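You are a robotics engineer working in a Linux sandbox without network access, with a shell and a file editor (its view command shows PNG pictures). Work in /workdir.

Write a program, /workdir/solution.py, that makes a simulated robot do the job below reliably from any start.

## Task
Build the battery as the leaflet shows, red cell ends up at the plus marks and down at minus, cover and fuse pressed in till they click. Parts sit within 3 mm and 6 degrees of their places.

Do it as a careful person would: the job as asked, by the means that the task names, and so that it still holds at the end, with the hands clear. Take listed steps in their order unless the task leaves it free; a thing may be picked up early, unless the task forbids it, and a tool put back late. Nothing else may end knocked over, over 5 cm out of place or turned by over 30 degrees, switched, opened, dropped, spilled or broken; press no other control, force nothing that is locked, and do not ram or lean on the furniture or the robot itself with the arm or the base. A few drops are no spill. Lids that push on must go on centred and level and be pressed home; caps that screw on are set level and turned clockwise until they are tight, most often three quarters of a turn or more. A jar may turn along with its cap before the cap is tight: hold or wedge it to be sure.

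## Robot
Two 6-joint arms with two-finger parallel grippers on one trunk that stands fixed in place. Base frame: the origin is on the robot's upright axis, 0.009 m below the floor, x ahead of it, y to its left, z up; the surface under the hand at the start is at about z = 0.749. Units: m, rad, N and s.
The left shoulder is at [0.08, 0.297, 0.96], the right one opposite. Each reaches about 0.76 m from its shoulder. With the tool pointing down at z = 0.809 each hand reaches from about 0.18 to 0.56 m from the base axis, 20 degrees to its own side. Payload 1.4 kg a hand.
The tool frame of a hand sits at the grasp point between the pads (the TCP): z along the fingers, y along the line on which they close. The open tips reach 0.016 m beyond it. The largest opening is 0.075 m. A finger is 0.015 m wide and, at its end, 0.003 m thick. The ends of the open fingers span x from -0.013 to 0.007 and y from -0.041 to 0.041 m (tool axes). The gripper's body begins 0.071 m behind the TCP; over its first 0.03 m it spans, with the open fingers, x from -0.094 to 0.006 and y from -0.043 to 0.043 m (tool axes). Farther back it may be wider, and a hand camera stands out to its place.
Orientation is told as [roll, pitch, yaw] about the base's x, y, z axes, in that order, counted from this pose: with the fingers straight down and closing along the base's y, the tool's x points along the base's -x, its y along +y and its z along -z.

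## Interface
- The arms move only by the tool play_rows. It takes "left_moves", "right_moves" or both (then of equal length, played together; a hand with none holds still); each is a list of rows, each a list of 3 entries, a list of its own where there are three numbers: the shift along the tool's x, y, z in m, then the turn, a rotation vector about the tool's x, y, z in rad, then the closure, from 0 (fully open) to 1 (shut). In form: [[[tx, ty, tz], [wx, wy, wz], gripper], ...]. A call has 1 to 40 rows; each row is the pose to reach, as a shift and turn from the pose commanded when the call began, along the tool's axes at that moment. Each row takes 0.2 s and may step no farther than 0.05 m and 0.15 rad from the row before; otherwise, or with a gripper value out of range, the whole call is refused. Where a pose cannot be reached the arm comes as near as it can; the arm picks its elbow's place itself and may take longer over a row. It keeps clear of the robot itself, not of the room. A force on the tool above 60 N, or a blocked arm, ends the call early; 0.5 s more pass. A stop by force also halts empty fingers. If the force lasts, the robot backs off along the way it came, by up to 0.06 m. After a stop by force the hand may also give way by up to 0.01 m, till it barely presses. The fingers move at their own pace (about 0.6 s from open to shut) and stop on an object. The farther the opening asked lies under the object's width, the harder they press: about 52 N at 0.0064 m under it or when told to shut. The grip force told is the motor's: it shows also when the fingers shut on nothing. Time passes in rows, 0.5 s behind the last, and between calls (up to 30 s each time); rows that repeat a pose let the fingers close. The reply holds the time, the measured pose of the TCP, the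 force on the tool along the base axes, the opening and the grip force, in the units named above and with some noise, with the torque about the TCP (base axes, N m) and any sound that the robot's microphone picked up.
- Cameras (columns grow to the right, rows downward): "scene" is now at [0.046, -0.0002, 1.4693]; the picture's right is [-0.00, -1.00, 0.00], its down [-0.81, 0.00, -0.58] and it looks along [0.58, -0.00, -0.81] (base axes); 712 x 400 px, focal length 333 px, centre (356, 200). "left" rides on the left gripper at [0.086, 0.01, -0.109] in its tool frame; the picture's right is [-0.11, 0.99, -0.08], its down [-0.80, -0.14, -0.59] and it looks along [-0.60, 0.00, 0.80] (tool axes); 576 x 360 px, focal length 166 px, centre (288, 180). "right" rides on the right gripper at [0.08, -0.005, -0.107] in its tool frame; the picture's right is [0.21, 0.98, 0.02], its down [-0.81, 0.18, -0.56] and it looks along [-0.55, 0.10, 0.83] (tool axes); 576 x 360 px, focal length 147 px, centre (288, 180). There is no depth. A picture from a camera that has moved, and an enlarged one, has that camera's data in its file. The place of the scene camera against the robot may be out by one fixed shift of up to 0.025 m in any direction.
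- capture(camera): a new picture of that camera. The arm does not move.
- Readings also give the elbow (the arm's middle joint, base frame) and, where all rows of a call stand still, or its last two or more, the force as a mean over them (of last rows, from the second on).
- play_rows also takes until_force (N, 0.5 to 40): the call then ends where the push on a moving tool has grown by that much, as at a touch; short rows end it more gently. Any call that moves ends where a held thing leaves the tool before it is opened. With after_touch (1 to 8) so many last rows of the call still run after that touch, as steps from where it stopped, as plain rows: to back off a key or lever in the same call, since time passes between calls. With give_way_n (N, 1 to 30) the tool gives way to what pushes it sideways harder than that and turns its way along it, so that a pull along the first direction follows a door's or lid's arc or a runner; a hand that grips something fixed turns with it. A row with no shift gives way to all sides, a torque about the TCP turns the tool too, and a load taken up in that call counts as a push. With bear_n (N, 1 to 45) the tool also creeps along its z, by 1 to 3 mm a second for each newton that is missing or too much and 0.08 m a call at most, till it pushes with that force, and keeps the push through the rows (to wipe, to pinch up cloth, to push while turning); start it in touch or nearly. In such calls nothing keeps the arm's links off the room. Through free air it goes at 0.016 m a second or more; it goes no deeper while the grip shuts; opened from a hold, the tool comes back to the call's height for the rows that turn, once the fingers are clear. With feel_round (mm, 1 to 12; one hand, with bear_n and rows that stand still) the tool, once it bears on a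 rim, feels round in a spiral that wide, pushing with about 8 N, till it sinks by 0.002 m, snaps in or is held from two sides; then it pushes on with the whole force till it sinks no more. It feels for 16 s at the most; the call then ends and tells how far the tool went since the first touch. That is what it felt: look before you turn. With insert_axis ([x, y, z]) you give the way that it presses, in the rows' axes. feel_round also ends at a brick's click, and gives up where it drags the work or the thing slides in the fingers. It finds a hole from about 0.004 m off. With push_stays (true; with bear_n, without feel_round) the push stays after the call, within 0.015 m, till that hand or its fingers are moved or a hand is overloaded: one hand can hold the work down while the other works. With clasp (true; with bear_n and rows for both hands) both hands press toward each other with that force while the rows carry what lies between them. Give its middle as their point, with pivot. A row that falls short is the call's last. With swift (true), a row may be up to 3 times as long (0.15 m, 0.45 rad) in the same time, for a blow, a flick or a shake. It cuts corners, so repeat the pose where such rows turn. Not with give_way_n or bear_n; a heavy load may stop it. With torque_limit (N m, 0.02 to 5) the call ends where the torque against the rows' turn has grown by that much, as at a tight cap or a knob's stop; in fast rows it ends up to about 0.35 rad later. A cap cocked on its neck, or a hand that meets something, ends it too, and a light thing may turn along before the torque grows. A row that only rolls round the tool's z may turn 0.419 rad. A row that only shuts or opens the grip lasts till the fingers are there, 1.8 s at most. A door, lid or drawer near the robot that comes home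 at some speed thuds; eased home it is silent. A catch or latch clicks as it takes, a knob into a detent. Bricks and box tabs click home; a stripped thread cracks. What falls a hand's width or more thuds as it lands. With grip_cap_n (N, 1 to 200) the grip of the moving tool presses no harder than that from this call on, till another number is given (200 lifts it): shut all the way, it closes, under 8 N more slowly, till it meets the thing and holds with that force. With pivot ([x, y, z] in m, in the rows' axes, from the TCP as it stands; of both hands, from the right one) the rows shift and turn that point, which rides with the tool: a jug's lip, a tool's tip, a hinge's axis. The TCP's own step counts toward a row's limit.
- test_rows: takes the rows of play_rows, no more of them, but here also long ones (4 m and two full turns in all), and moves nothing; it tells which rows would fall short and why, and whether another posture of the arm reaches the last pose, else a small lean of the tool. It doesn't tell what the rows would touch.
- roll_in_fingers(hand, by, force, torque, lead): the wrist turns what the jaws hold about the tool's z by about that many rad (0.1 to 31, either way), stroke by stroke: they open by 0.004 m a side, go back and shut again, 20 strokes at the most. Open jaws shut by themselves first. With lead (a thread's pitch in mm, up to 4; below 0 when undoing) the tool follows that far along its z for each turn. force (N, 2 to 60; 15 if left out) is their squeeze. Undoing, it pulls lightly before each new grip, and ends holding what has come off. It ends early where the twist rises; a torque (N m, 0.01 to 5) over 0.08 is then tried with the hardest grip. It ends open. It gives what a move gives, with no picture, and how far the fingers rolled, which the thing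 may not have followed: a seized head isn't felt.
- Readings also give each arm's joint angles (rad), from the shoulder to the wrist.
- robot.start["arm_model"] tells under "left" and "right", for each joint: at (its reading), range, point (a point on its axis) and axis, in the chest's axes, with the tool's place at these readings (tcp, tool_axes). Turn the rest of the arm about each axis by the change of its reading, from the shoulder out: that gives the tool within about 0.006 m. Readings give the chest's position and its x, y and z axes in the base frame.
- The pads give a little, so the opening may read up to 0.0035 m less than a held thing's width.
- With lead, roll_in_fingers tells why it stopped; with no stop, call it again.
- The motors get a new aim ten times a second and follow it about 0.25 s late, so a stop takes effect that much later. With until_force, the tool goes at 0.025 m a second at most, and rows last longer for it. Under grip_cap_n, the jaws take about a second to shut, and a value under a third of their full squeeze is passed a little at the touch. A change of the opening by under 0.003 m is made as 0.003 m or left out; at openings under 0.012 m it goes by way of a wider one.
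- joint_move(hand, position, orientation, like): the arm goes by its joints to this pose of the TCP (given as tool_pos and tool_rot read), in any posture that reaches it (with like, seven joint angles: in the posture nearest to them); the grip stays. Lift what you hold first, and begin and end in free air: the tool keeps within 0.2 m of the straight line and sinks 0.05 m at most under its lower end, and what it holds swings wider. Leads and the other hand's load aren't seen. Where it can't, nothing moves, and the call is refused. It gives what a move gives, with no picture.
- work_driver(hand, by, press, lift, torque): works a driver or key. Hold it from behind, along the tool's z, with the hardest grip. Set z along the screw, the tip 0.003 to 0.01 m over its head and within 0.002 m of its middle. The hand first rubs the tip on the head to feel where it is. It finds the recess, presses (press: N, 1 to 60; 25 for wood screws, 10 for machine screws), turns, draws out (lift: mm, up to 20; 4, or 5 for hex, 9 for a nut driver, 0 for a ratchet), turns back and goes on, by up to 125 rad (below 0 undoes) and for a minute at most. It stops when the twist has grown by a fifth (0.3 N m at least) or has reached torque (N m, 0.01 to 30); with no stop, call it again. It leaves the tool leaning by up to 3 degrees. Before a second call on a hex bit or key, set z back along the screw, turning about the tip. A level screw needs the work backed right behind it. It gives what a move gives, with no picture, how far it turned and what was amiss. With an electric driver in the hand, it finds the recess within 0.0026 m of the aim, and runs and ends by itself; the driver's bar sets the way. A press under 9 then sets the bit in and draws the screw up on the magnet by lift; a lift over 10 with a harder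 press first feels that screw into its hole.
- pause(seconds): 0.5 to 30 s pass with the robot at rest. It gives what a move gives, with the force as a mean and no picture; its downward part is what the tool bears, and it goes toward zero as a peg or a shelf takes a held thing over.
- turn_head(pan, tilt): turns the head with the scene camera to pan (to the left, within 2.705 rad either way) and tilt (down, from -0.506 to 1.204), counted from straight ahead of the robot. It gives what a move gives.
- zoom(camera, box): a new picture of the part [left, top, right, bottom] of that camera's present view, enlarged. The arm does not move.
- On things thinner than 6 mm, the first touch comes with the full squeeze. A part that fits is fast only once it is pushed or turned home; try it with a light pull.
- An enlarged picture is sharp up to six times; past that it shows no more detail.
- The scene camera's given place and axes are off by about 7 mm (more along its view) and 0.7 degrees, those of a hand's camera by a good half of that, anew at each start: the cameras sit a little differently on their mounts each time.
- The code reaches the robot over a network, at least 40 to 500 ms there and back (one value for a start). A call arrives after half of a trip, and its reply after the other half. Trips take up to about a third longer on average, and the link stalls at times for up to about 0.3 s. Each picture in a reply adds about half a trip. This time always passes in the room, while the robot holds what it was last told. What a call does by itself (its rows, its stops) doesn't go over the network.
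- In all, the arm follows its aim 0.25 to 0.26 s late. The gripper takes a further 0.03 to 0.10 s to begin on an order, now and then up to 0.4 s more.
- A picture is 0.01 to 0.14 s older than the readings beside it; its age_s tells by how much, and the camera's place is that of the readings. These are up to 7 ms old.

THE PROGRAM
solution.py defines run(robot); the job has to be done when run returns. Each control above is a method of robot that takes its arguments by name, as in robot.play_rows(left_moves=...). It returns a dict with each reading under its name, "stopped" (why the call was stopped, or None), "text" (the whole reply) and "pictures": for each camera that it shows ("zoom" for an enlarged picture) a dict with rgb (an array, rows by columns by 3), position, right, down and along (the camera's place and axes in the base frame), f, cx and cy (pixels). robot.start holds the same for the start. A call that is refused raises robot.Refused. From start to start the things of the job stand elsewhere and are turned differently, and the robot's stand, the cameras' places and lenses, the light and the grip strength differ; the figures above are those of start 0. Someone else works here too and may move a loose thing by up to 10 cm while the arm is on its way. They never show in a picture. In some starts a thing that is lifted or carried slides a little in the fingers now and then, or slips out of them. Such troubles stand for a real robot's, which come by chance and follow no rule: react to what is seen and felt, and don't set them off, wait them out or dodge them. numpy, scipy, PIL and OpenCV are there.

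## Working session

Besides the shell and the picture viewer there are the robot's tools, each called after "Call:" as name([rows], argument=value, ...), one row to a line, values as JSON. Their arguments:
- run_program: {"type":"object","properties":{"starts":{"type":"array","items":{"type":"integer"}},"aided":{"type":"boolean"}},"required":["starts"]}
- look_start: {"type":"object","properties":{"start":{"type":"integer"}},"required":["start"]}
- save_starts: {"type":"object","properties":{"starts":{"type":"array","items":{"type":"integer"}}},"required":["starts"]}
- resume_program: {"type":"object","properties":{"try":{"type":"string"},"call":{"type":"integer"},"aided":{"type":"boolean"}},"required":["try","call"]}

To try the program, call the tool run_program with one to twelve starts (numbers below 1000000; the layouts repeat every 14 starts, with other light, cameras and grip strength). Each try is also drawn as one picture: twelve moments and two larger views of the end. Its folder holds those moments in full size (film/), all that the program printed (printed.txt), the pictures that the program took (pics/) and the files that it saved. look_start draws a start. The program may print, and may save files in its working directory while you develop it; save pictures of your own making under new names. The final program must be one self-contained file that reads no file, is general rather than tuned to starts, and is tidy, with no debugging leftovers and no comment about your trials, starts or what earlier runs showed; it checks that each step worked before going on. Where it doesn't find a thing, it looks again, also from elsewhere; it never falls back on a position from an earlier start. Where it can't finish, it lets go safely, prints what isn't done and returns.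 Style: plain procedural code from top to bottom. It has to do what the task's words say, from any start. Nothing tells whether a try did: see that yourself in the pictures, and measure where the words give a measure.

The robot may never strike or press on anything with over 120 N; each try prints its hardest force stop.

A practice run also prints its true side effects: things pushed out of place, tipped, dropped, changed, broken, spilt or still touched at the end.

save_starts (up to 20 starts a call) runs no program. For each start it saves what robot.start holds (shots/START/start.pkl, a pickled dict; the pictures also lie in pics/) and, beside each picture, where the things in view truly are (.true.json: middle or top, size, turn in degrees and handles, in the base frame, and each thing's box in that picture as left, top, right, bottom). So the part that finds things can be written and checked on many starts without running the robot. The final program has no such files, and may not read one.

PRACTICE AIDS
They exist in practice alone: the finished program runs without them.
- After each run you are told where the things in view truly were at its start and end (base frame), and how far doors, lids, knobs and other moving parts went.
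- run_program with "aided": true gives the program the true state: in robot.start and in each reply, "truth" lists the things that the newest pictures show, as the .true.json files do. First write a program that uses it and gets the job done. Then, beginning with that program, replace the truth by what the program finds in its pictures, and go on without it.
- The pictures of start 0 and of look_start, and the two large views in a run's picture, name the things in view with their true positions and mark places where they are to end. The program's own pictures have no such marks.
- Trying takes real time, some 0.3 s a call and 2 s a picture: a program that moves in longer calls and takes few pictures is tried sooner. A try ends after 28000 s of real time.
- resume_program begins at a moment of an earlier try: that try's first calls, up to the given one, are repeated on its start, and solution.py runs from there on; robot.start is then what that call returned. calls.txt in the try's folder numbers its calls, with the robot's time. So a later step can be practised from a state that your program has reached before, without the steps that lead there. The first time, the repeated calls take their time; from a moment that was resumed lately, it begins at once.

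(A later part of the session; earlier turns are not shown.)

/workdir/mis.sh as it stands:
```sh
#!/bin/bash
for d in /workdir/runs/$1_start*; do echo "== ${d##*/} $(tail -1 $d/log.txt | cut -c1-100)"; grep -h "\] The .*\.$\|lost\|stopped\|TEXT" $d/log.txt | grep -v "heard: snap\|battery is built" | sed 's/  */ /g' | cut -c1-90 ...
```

```bash
cd /workdir && ls && ./mis.sh 051
```

```text
__pycache__
a.png
all.png
b.png
brief.sh
build.sh
chaos.sh
dev
fits.py
lg.sh
mis.sh
mont.py
mres.py
pics
res.sh
runs
shots
solution.py
src
start0
summ.py
summ2.py
v.py
== 051_start183 [790] The battery is built.
[374] The cell did not go in. [700] The fuse did not go in. 

== 051_start184 [661] The battery is built.

== 051_start185 [706] The battery is built.
[368] TEXT stopped in row 8 (left hand): the held thing left the tool; the commanded pose  [368] A move was stopped: stopped in row 8 (left hand): the held thing left the tool; the  [370] The cell was not gripped. 

== 051_start186 [819] The battery is built.
[176] The cell did not go in. [438] The cell did not go in. [488] TEXT stopped in row 7 (left hand): the held thing left the tool; the commanded pose  [488] A move was stopped: stopped in row 7 (left hand): the held thing left the tool; the  [490] The cell was not gripped. [574] TEXT stopped in row 8 (right hand): the held thing left the tool; the commanded pose [574] A move was stopped: stopped in row 8 (right hand): the held thing left the tool; the [576] The contact board was not gripped. [630] TEXT stopped in row 8 (right hand): the held thing left the tool; the commanded pose [630] A move was stopped: stopped in row 8 (right hand): the held thing left the tool; the [632] The cover was not gripped. [645] The cover was not gripped. [694] TEXT left hand out of reach, approached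 as far as the arm can: row 24 (row 24: the a [694] A move was stopped: out of reach [701] TEXT left hand out 

== 051_start187 [702] The battery is built.
[617] The fuse did not go in. 

== 051_start188 [672] The battery is built.
[586] The fuse did not go in. 

== 051_start189 [681] The battery is built.
[287] The cell did not go in. 

== 051_start190 [15] Not done: the kit board was not found, and nothing is built.

== 051_start191 [717] The battery is built.
[379] The cell did not go in. [629] The fuse did not go in. [686] A move was stopped: stopped in row 1 (right hand): the force on the tool passed its  

== 051_start192 [462] Not done: 2 x cell to be built in; 1 x spacer to be built in; 1 x contact board to be built in
[94] lost spacer [ -35. -200. 13.] [387] The cell is not in its seat. 

== 051_start194 [669] The battery is built.

== 051_start195 [730] The battery is built.
```

```bash
cd /workdir && wc -l src/* && cat src/4_calib.py && cat src/9_job.py
```

```text
   193 src/1_geometry.py
   194 src/2_motion.py
   185 src/3_vision.py
   217 src/4_calib.py
   174 src/5_shapes.py
   342 src/6_find.py
   220 src/7_plan.py
   356 src/8_handle.py
   232 src/9_job.py
  2113 total
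# ---------------------------------------------------------------- the kit board and the calibration

POCKETS = [(u, v) for u in (11, -11) for v in (44, 22, 0, -22, -44)]
LABEL_U, BASE_TOP = -72.2, 26.0
BRIGHTER, DARKER = (0.33, 0.33, 0.33), (-0.33, -0.33, -0.33)
LABEL = np.vstack([circle(LABEL_U + u, v + 0.3, 0.7, 9.18, 16, (0, 1, 0)) for u, v in POCKETS]
                  + [rectangle(LABEL_U, 0.3, 0.7, 25.1, 58.1, 5, (-1, 0, 0))])
POCKET_RIMS = np.vstack([circle(u, v, BASE_TOP, 10.1, 16, BRIGHTER) for u, v in POCKETS])
BASE_EDGE = rectangle(0, 0, BASE_TOP, 23.6, 56.7, 4, DARKER)
FRONT_EDGE = line((-140.2, 300, 0.4), (-140.2, -300, 0.4), 10, (0, 0, -1))
FAR_EDGES = np.array([point for point in rectangle(0, 0, 0.4, 138.6, 299.25, 10, (0.7, 0, -0.7)) if point[0] > -138])


def landmarks(view):
    """The board's outlines. Of the pockets' rims only the near halves are sharp; the far ones show a chamfer."""
    near = np.cross(within(KIT["board"], view["pose"][0]) - POCKET_RIMS[:, :3], POCKET_RIMS[:, 3:6])[:, 2] > 0
    return np.vstack([LABEL, POCKET_RIMS[near], BASE_EDGE, FRONT_EDGE] + [FAR_EDGES] * (view["camera"] == "scene"))


def edge_directions(image, faint):
    slopes = np.dstack(np.gradient(cv2.GaussianBlur(image.astype(np.float32), (0, 0), 0.7)))
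    return slopes / (np.linalg.norm(slopes, axis=2, keepdims=True) + faint)


def label_guesses(view, board, reach, turns):
    """Where the label may be within reach (mm) of its place on the given board: pixels of its corners."""
    u, v = np.meshgrid(np.arange(-reach - 36, reach + 37, 2.0), np.arange(-reach - 70, reach + 71, 2.0), indexing="ij")
    flat = sample(cv2.GaussianBlur(view["image"][..., 1], (0, 0), 0.8), project(view, at(board, np.stack([u + LABEL_U, v, 0 * u], -1))))
    flat = edge_directions(flat, 4.0)
    a, b = np.meshgrid(np.arange(-36, 37, 2.0), np.arange(-70, 71, 2.0), indexing="ij")
    guesses = []
    for size, angle in itertools.product((0.88, 0.92, 0.96, 1.0, 1.04, 1.08, 1.12), turns):
        s, t = (a * np.cos(angle) + b * np.sin(angle)) / size, (b * np.cos(angle) - a * np.sin(angle)) / size
        white = (np.abs(s) < 25) & (np.abs(t) < 58)
        for pu, pv in POCKETS:
            white &= np.hypot(s - pu, t - pv) > 9.2
        _, score, _, (j, i) = cv2.minMaxLoc(cv2.matchTemplate(flat, edge_directions(white, 0.15), cv2.TM_CCORR))
        middle = np.array([u[i, 0] + 36 + LABEL_U, v[0, j] + 70, 0])
        guesses.append((score / size, project(view, at(board, middle + size * corners((-25, -58, 0), (25, 58, 0)) @ rz(angle).T))))
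    guesses.sort(key=lambda g: -g[0])
    return [pixels for _, pixels in guesses[:3]]


def locate_camera(view, reach):
    """The camera's pose against the board, from a guess within reach (mm): (pose, covariance, share of edges met)."""
    spread = np.array([0.02] * 3 + [0.1] * 3)
    board = KIT["board"]
    label, outline = at(board, corners((LABEL_U - 25, -58, 0), (LABEL_U + 25, 58, 0))), placed(landmarks(view), board)

    def fit(start, reaches):
        x, cover, shown, hits = fit_edges(lambda x: [(dict(view, pose=nudged(view["pose"], x)), outline, seen)],
                                          3 * spread, reaches, start)
        return x, cover, hits.sum() / max(shown.sum(), 150)

    fits, nearby = [], project(view, label) + best_shift(view, outline[::2], 0.03 * view["f"])
    for pixels in label_guesses(view, board, reach, np.radians(np.arange(-12, 13, 3))) + [nearby]:
        x = least_squares(lambda x: np.r_[(project(dict(view, pose=nudged(view["pose"], x)), label) - pixels).ravel() / 6,
                                          x / spread], np.zeros(6)).x
        pose, hand = nudged(view["pose"], x), view["camera"]
        fingers = hand_solids(hand, compose(pose, invert(ARM[hand]["mount"])))[:-1] if hand in ARM else []
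        seen = ~hidden(pose[0], outline[:, :3], solids_of(others(None)) + fingers)
        x = fit(x, (8, 6, 4, 3))[0]
        column = np.r_[22 * KIT["scale"] * board[1][:, 1], 0, 0, 0]
        fits += [fit(x + k * column, (4, 3, 2, 2)) for k in range(-2, 3)]
        if max(f[2] for f in fits) > 0.7:
            break
    x, cover, share = max(fits, key=lambda f: f[2])
    return nudged(view["pose"], x), cover, share


def slid(pose, x):
    """The pose shifted by x[:2] and turned by x[2] on the level."""
    return pose[0] + [x[0], x[1], 0], rz(x[2]) @ pose[1]


def put_board(board):
    """Notes that the board now lies at this pose, and with it all that is on it."""
    change = compose(board, invert(KIT["board"]))
    for part in others(None):
        if on_board(middle_of(part)):
            part["pose"] = compose(change, part["pose"])
    KIT["board"] = board


def find_board(robot):
    """Looks for the board where it is thought to be, then anywhere in front of the robot, and sets the scene camera by it."""
    level, guesses = KIT["board"][0][2], [KIT["board"]]
    ahead = np.array([0.5, -0.05, level]), np.eye(3)
    view = look(robot, "scene", at(ahead, corners((-270, -420, 0), (270, 380, 0))))
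    for pixels in label_guesses(view, ahead, 260, np.radians(np.arange(-24, 25, 4))):
        points = on_level(view, pixels, level)
        R = rz(heading(points[2] - points[0]) - np.pi / 2)
        guesses.append((at((points.mean(0), R), (-LABEL_U, 0, 0)), R))
    for rough in guesses:
        put_board(rough)
        camera, _, share = locate_camera(view, 30) if in_picture(view, project(view, rough[0])) else (None, None, 0)
        print("board", share)  # DEV
        if share > 0.65:
            p, R = compose(view["pose"], compose(invert(camera), rough))
            put_board((on_level(view, project(view, p), level), rz(heading(R[:, 0]))))
            KIT["camera"] = compose(KIT["board"], compose(invert(rough), camera))
            return True
        put_board(guesses[0])
    return False


FINGER_END = np.array([0.005, 0.001, 0.0153])
# The likely sizes of an arm's errors: its joints' zeros, a shift of its readings, and the shift and turn of its camera.
ARM_SPREAD = np.array([0.004, 0.001, 0.0015, 0.045, 0.025, 0.055] + [0.0015, 0.002, 0.0007] + [0.003] * 3 + [0.007] * 3)
# Poses of the left hand from which its camera sees the label: place, bearing, lean and roll.
LABEL_VIEWS = [((0.34, 0.2, 0.92), -1.0, 0.0, 0.0), ((0.35, 0.05, 0.92), -0.7, 0.3, 0.6), ((0.46, -0.06, 0.93), -0.7, 0.6, 0.9),
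               ((0.46, 0.08, 0.93), -1.3, 0.6, 0.0), ((0.42, 0.15, 1.05), -0.4, 0.5, 0.0)]
JOINT_SCATTER = np.array([0.001, 0.001, 0.001, 0.002, 0.003, 0.003])


def sight_fingertips(view, hand):
    """Notes the directions in which the hand's camera sees the ends of its own fingers."""
    arm, pose = ARM[hand], true_pose(hand)
    shade = 2 * view["image"][..., 0] - view["image"][..., 2]
    pixels = np.stack(np.indices(shade.shape)[::-1], -1) + 0.5
    for side in (-1, 1):
        end = (FINGER_END + [0, arm["width"] / 2, 0]) * [1, side, 1]
        tip, behind = project(view, [pose[0] + pose[1] @ end, pose[0] + pose[1] @ (end - [0.002, -0.002 * side, 0.02])])
        near = np.linalg.norm(pixels - tip, axis=-1) < 0.09 * view["f"]
        dark = pixels[near & (shade < np.percentile(shade[near], (5, 50)).mean())]
        depth = (dark - tip) @ unit(tip - behind)
        if len(dark) > 30 and depth.max() < 0.075 * view["f"]:
            arm["tips"].append((end, (dark[depth > depth.max() - 0.006 * view["f"]].mean(0) - view["centre"]) / view["f"]))


def sight_label(view, reach):
    """Notes where the hand's camera was against the board at the joint angles of this picture. Tells if that was seen."""
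    hand = view["camera"]
    pose, cover, share = locate_camera(dict(view, pose=hand_camera(hand, true_pose(hand, view["q"]))), reach)
    print("sight", hand, round(share, 2))  # DEV
    if share > 0.55:
        ARM[hand]["sightings"].append({"q": view["q"], "pose": pose, "cover": cover, "board": KIT["board"]})
    return share > 0.55


def calibrate():
    """Fits the board's size and places, the joints' errors and the cameras' mounts to all that was sighted."""
    sightings, now = [(hand, seen) for hand, arm in ARM.items() for seen in arm["sightings"]], KIT["board"]
    spread = np.r_[0.05, [0.03] * 7, ARM_SPREAD, ARM_SPREAD]
    weights = []
    for hand, seen in sightings:
        J = jacobian(hand, seen["q"], ARM[hand]["mount"][0]) * JOINT_SCATTER
        weights.append(np.linalg.inv(np.linalg.cholesky(2 * seen["cover"] + J @ J.T)))

    def corrected(pose, board, x):
        """x begins with the changes of size and height, and of the board's present and earlier place."""
        dx, dy, angle = x[2:5] if board is now else x[5:8]
        return board[0] + [dx, dy, x[1]] + (1 + x[0]) * rz(angle) @ (pose[0] - board[0]), rz(angle) @ pose[1]

    def misses(y):
        x, out = y * spread, []
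        own = dict(zip(ARM, x[8:].reshape(2, -1)))
        mounts = {hand: nudged(arm["mount"], own[hand][9:]) for hand, arm in ARM.items()}
        for (hand, seen), W in zip(sightings, weights):
            a = compose(link_pose(hand, seen["q"], own[hand]), mounts[hand])
            b = corrected(seen["pose"], seen["board"], x)
            out.append(W @ np.r_[a[0] - b[0], turn_vector(a[1] @ b[1].T)])
        out += [(project({"pose": mounts[hand], "f": 1, "centre": 0}, end) - seen) / 0.002 for hand in ARM for end, seen in ARM[hand]["tips"]]
        return np.concatenate(out + [y])

    y = np.zeros(len(spread))
    for _ in sightings:
        y = least_squares(misses, least_squares(misses, y, loss="soft_l1", f_scale=4).x, loss="cauchy", f_scale=4).x
        errors = np.linalg.norm(misses(y)[:6 * len(sightings)].reshape(-1, 6), axis=1)
        print("sighting errors", errors.round())  # DEV
        if errors.max() < 14:
            break
        weights[errors.argmax()] *= 0
    x = y * spread
    for part in others(None):
        part["pose"] = corrected(part["pose"], now, x)
    for (hand, arm), own in zip(ARM.items(), x[8:].reshape(2, -1)):
        kept = [dict(seen, pose=corrected(seen["pose"], seen["board"], x), board=corrected(seen["board"], seen["board"], x))
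                for (whose, seen), W in zip(sightings, weights) if whose == hand and W.any()]
        arm.update(errors=own, local=np.zeros(6), sightings=kept)
    KIT.update(board=corrected(now, now, x), camera=corrected(KIT["camera"], now, x), scale=KIT["scale"] * (1 + x[0]))
    print("calibrated", KIT["board"][0], np.degrees(heading(KIT["board"][1][:, 0])).round(2), round(KIT["scale"] * 1000, 4), *[(arm['errors'] * 1000).round().astype(int) for arm in ARM.values()])  # DEV


def sight_board(robot):
    """Shows the label to each hand's camera from several poses, and calibrates. Tells if it was seen often enough."""
    along, views = np.array([0.4, 0.6, 0.0]) * (KIT["board"][0] - [0.58, 0.0, 0.0]), []
    for hand, side in SIDE.items():
        routes = []
        for place, bearing, lean, roll in LABEL_VIEWS:
            poses = [(np.multiply(place, (1, side, 1)) + share * along, tool_axes(side * bearing, lean, side * roll))
                     for share in (1.0, 0.7, 0.4, 0.0)]
            routes += [[motor_angles(hand, pose)] for pose in poses if reachable(hand, pose)][:1]
        for route in routes + [[rest_angles(hand)]]:
            glide(robot, {hand: route})
            views.append(look(robot, hand, at(KIT["board"], corners((-130, -100, 0), (60, 100, 0)))))
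    earlier = {hand: arm["sightings"] for hand, arm in ARM.items()}
    for reach in (90, 40):
        for hand, arm in ARM.items():
            arm["sightings"] = list(earlier[hand])
        seen = [sight_label(view, reach) for view in views]
        calibrate()
        if all(seen):
            break
    return all(len(arm["sightings"]) >= 4 for arm in ARM.values())


def sight_fingers(robot):
    """Shows each hand's camera its fingers over the bare table."""
    glide(robot, {hand: [motor_angles(hand, (np.array([0.24, 0.27 * side, 0.88]), DOWN))] for hand, side in SIDE.items()})
    for hand, opening in itertools.product(SIDE, (0.02, FULL_OPENING)):
        set_opening(robot, hand, opening)
        p, R = true_pose(hand)
        sight_fingertips(look(robot, hand, p + corners((0, -0.06, -0.01), (0, 0.06, 0.02)) @ R.T), hand)
    glide(robot, {hand: [rest_angles(hand)] for hand in SIDE})


# ---------------------------------------------------------------- the job

WORKING_DISTANCE = 0.38
CLICKING = ("cover", "fuse")


def build_order(robot):
    """The leaflet's steps as (kind, seat on the board): back row, then front row, each with its plus marks first."""
    view, redness = look_at(robot, "scene", at(KIT["board"], (LABEL_U, 0, 0))), []
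    for u, v in POCKETS:
        r, g, _ = np.median(sample(view["image"], project(view, at(KIT["board"], circle(LABEL_U + u, v, 0.7, 7)[None, :, :3])))[0], axis=0)
        redness.append((r - g) / (r + g + 1))
    plus = [(k % 2 == 1) == (np.median(redness[1::2]) > np.median(redness[::2])) for k in range(len(POCKETS))]
    order = sorted(range(len(POCKETS)), key=lambda k: (-POCKETS[k][0], not plus[k]))
    return ([("cell", ((*POCKETS[k], SEATS["cell"][0]), FLAT if plus[k] else UPSIDE_DOWN)) for k in order]
            + [(kind, ((0, 0, SEATS[kind][0]), FLAT)) for kind in ("spacer", "contact board", "cover", "fuse")])


def seat_pose(kind, seat):
    if kind == "fuse":
        cover = built("cover")[0]["pose"]
        return at(cover, (0, 0, SOCKET_TOP - SEATS[kind][1])), rz(heading(cover[1][:, 0]))
    return at(KIT["board"], seat[0]), KIT["board"][1] @ seat[1]


def look_from_elsewhere(robot):
    """Seeks the missing parts all over the table, and with the hands' cameras behind what hides them from the head."""
    take_stock(robot, wide=True)
    for hand, side in SIDE.items():
        if any(map(missing, SOLIDS)):
            ARM[hand]["opening"] = FULL_OPENING
            travel(robot, hand, (at(KIT["board"], (70, -40 * side, 200)), tool_axes(-1.3 * side, 0.5)))
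            views = [look(robot, hand, at(KIT["board"], corners((-60, v - 90, 0), (170, v + 90, 0)))) for v in (0, 170 * side)]
            align_hand(views[0])
            seek_missing([dict(view, pose=views[0]["pose"]) for view in views], ())
            go_to_rest(robot, hand)


def look_closer(robot, part):
    """Has the part found afresh, with a near picture from a hand."""
    middle = middle_of(part)
    hand = "left" if middle[1] > 0 else "right"
    watch(robot, hand, np.r_[middle[:2], KIT["board"][0][2] + 0.1])
    KIT["near_views"] = close_views(robot, [hand], part, middle)
    go_to_rest(robot, hand)
    forget(part)


def plan_step(kind, seat):
    """The next pick and place for this step. What lies loose on the battery is taken first."""
    pose, parts = seat_pose(kind, seat), [part for part in KIT["loose"] if part["kind"] == kind]
    parts = [part for part in parts if part["pose"][1][2, 2] * pose[1][2, 2] > -0.5] or parts * (not missing(kind))
    stray = next((part for part in KIT["loose"] if over_battery(middle_of(part), 5)), None)
    if stray and not any(part is stray for part in parts):
        return plan_move(stray, None, True)
    if kind == "fuse":
        pose = at(pose, FUSE_LEANING[0]), pose[1] @ FUSE_LEANING[1]
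    drops = {"cell": [(0, 0), (0.006, 0.3), (0.013, 0.6)], "fuse": [(0.004, 0), (0.0052, 1)]}.get(kind, [(0, 0), (0.003, 1)])
    goal = stand(height_maps(others(stray)), kind, pose, drops, SEATS[kind][1] * KIT["scale"] + 0.015)
    for regrasp in (False, True):
        plans = list(filter(None, [plan_move(part, goal, regrasp) for part in ([stray] if stray else parts)]))
        if any(plan["cost"] < 9 for plan in plans):
            break
    return min(plans, key=lambda plan: plan["cost"], default=None)


def carry_out(robot, plan):
    """One pick and place, from rest to rest. Tells if the part was left at its seat."""
    hand, part, at_seat = plan["hand"], plan["part"], False
    print("PLAN", part["kind"], hand, round(plan["cost"], 1), plan["last"], plan["drop"], plan["number"], round(plan["grasp"]["width"], 3), within(KIT["board"], plan["from"][0]).round(), within(KIT["board"], plan["to"][0]).round())  # DEV
    worked = take(robot, plan)
    if worked and not plan["last"]:
        put_down(robot, plan)
    elif worked:
        worked = insert(robot, plan)
        if part["kind"] == "fuse":
            go_to_rest(robot, OTHER[hand])
        at_seat = worked or not holding(hand, plan["grasp"])
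        if at_seat:
            print("let go", worked, ARM[hand]["width"])  # DEV
            let_go(robot, hand, plan["grasp"]["opening"])
        else:
            put_aside(robot, plan)
    if not worked:
        KIT["failed"].append((part["kind"], hand, plan["number"]))
    go_to_rest(robot, hand)
    return at_seat


def height_over_seat(robot, part, seat):
    """How high (mm) the part stands over its seat; None if it isn't there, and infinite if it is askew."""
    (entry, enough), fuse = SEATS[part["kind"]][1::2], part["kind"] == "fuse"
    part["pose"] = seat
    views = close_views(robot, ("scene", *SIDE), part, middle_of(part))
    if not refit(views, part, STANDING_PROUD, odds=1.3):
        poses = [shifted(seat, rise * KIT["scale"] * UP) for rise in np.linspace(0, entry, 4 + int(entry / 12))]
        start_from_best(views, part, poses + fuse * [(poses[2][0], seat[1] @ rx(lean)) for lean in (-0.45, 0.45)], ASKEW)
        if not refit(views, part, ASKEW):
            return None
    off, axis = within(seat, part["pose"][0]), part["pose"][1][:, 2] @ seat[1]
    print("SEATED", part["kind"], off.round(1), np.degrees(np.arcsin(axis[:2])).round(1))  # DEV
    upright = np.all(np.abs(axis[:2]) < ((0.25, 0.6) if fuse else 0.06))
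    return (part["pose"][0] - seat[0])[2] / KIT["scale"] if upright and norm(off[:2]) < 2.7 + fuse and abs(off[2]) < enough + 1.5 else np.inf


def settle(robot, part, seat):
    """Checks the loose part in its seat and presses it home where that is needed. If it is home, it counts as built."""
    clicking = part["kind"] in CLICKING
    for presses in range(4):
        height = height_over_seat(robot, part, seat)
        if height is None or height == np.inf:
            break
        if height < 1.8 and (not clicking or KIT["clicks"] or presses == 3):
            forget(part)
            KIT["built"].append(dict(part, seat=seat, silent=clicking and not KIT["clicks"]))
            KIT.update(failed=[], clicks=0)
            return True
        if presses < 3:
            press_home(robot, part, (55 if clicking else 15) + 15 * min(presses, 1))
    print("The", part["kind"], "is not in its seat.")
    part["propped"] = True
    return False


def check_stack(robot):
    """After a mishap, sees whether the parts that only lie on the cells are still in their seats."""
    while KIT["built"] and KIT["built"][-1]["kind"] in ON_RAILS:
        part = KIT["built"].pop()
        height = height_over_seat(robot, part, part["seat"])
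        if height is not None and height < 1.8:
            KIT["built"].append(part)
            return
        KIT["loose"].append(part)


def start_up(robot):
    """Finds the kit board and calibrates by it. Tells if that worked."""
    renew_aims(robot)
    glide(robot, {hand: [rest_angles(hand)] for hand in SIDE})
    for pan, tilt in ((-0.1, 1.0), (0.2, 0.9), (-0.4, 0.9), (0.0, 1.15)):
        robot.turn_head(pan=pan, tilt=tilt)
        KIT["camera"] = camera_pose(robot.capture(camera="scene")["pictures"]["scene"])
        views = find_board(robot) and survey(robot, False)
        if views:
            seek_missing(views, (), SEARCH_ORDER[:3])
            sight_fingers(robot)
            return sight_board(robot) or (find_board(robot) and sight_board(robot))
    return False


def clear_the_way(robot, goal):
    """Puts on the board the loose parts that it would run into on its way to the goal."""
    for _ in range(5):
        take_stock(robot)
        reach = within(KIT["board"], goal[0])[0]
        strays = [part for part in KIT["loose"] if not on_board(middle_of(part))
                  and np.all(np.abs(within(KIT["board"], middle_of(part))[:2] - (reach / 2, 0)) < (175 + abs(reach) / 2, 315))]
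        plan = next(filter(None, (plan_move(part, None, True) for part in strays)), None)
        if plan is None:
            return
        carry_out(robot, plan)


def move_board(robot, goal):
    """Slides the board to the goal. Tells if it is there."""
    for _ in range(3):
        clear_the_way(robot, goal)
        slide_board(robot, goal)
        print("BOARD", ((KIT["board"][0] - goal[0]) * 1000).round(1), np.degrees(turn_vector(KIT["board"][1] @ goal[1].T)).round(1))  # DEV
        if norm((KIT["board"][0] - goal[0])[:2]) < 0.012:
            return True
    return False


def try_step(robot, kind, seat):
    """One move toward having a part of this kind in this seat. Tells if there was any to make."""
    if not take_stock(robot):
        return False
    pose = seat_pose(kind, seat)
    for part in KIT["loose"]:
        if part["kind"] == kind and norm(part["pose"][0] - pose[0]) < 0.006 and part["pose"][1][:, 2] @ pose[1][:, 2] > 0.8:
            if settle(robot, part, pose):
                return True
    plan = plan_step(kind, seat)
    if not plan:
        for part in [part for part in KIT["loose"] if part["kind"] == kind][:1]:
            look_closer(robot, part)
        look_from_elsewhere(robot)
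        plan = plan_step(kind, seat)
    if plan and not (carry_out(robot, plan) and settle(robot, plan["part"], pose)) and plan["last"]:
        check_stack(robot)
    return bool(plan)


def build(robot):
    """Takes the leaflet's steps in turn, as far as they can be done. Gives those that are left."""
    steps, done, tries = build_order(robot), len(KIT["built"]), 0
    while len(KIT["built"]) < len(steps) and tries < 12:
        dev_save(len(KIT["built"]))  # DEV
        tries += 1 if try_step(robot, *steps[len(KIT["built"])]) else 5
        if len(KIT["built"]) > done:
            done, tries = len(KIT["built"]), 0
    return steps[len(KIT["built"]):]


def do_job(robot):
    """Gives a list of what is not done."""
    if not start_up(robot):
        return ["the kit board was not found, and nothing is built"]
    KIT["home"] = home = KIT["board"]
    dev_save("start")  # DEV
    move_board(robot, shifted(home, home[1][:, 0] * (WORKING_DISTANCE - home[0][0])))
    sight_board(robot)
    KIT["clicks"] = 0
    left = [kind for kind, _ in build(robot)]
    faults = [f"{left.count(kind)} x {kind} to be built in" for kind in SOLIDS if kind in left]
    faults += ["no click was heard from the " + part["kind"] for part in KIT["built"] if part["silent"]]
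    dev_save("built")  # DEV
    if not move_board(robot, home):
        faults.append("the kit board is not quite back in its place")
    return faults


def run(robot):
    set_up(robot)
    try:
        faults = do_job(robot)
    except robot.Refused as refusal:
        faults = [f"only {len(KIT['built'])} parts are built in, since the robot refused a call ({refusal})"]
        for hand, arm in ARM.items():
            let_go(robot, hand, min(arm["width"] + 0.014, FULL_OPENING) * 1000)
    print("Not done: " + "; ".join(faults) + "." if faults else "The battery is built.")
```

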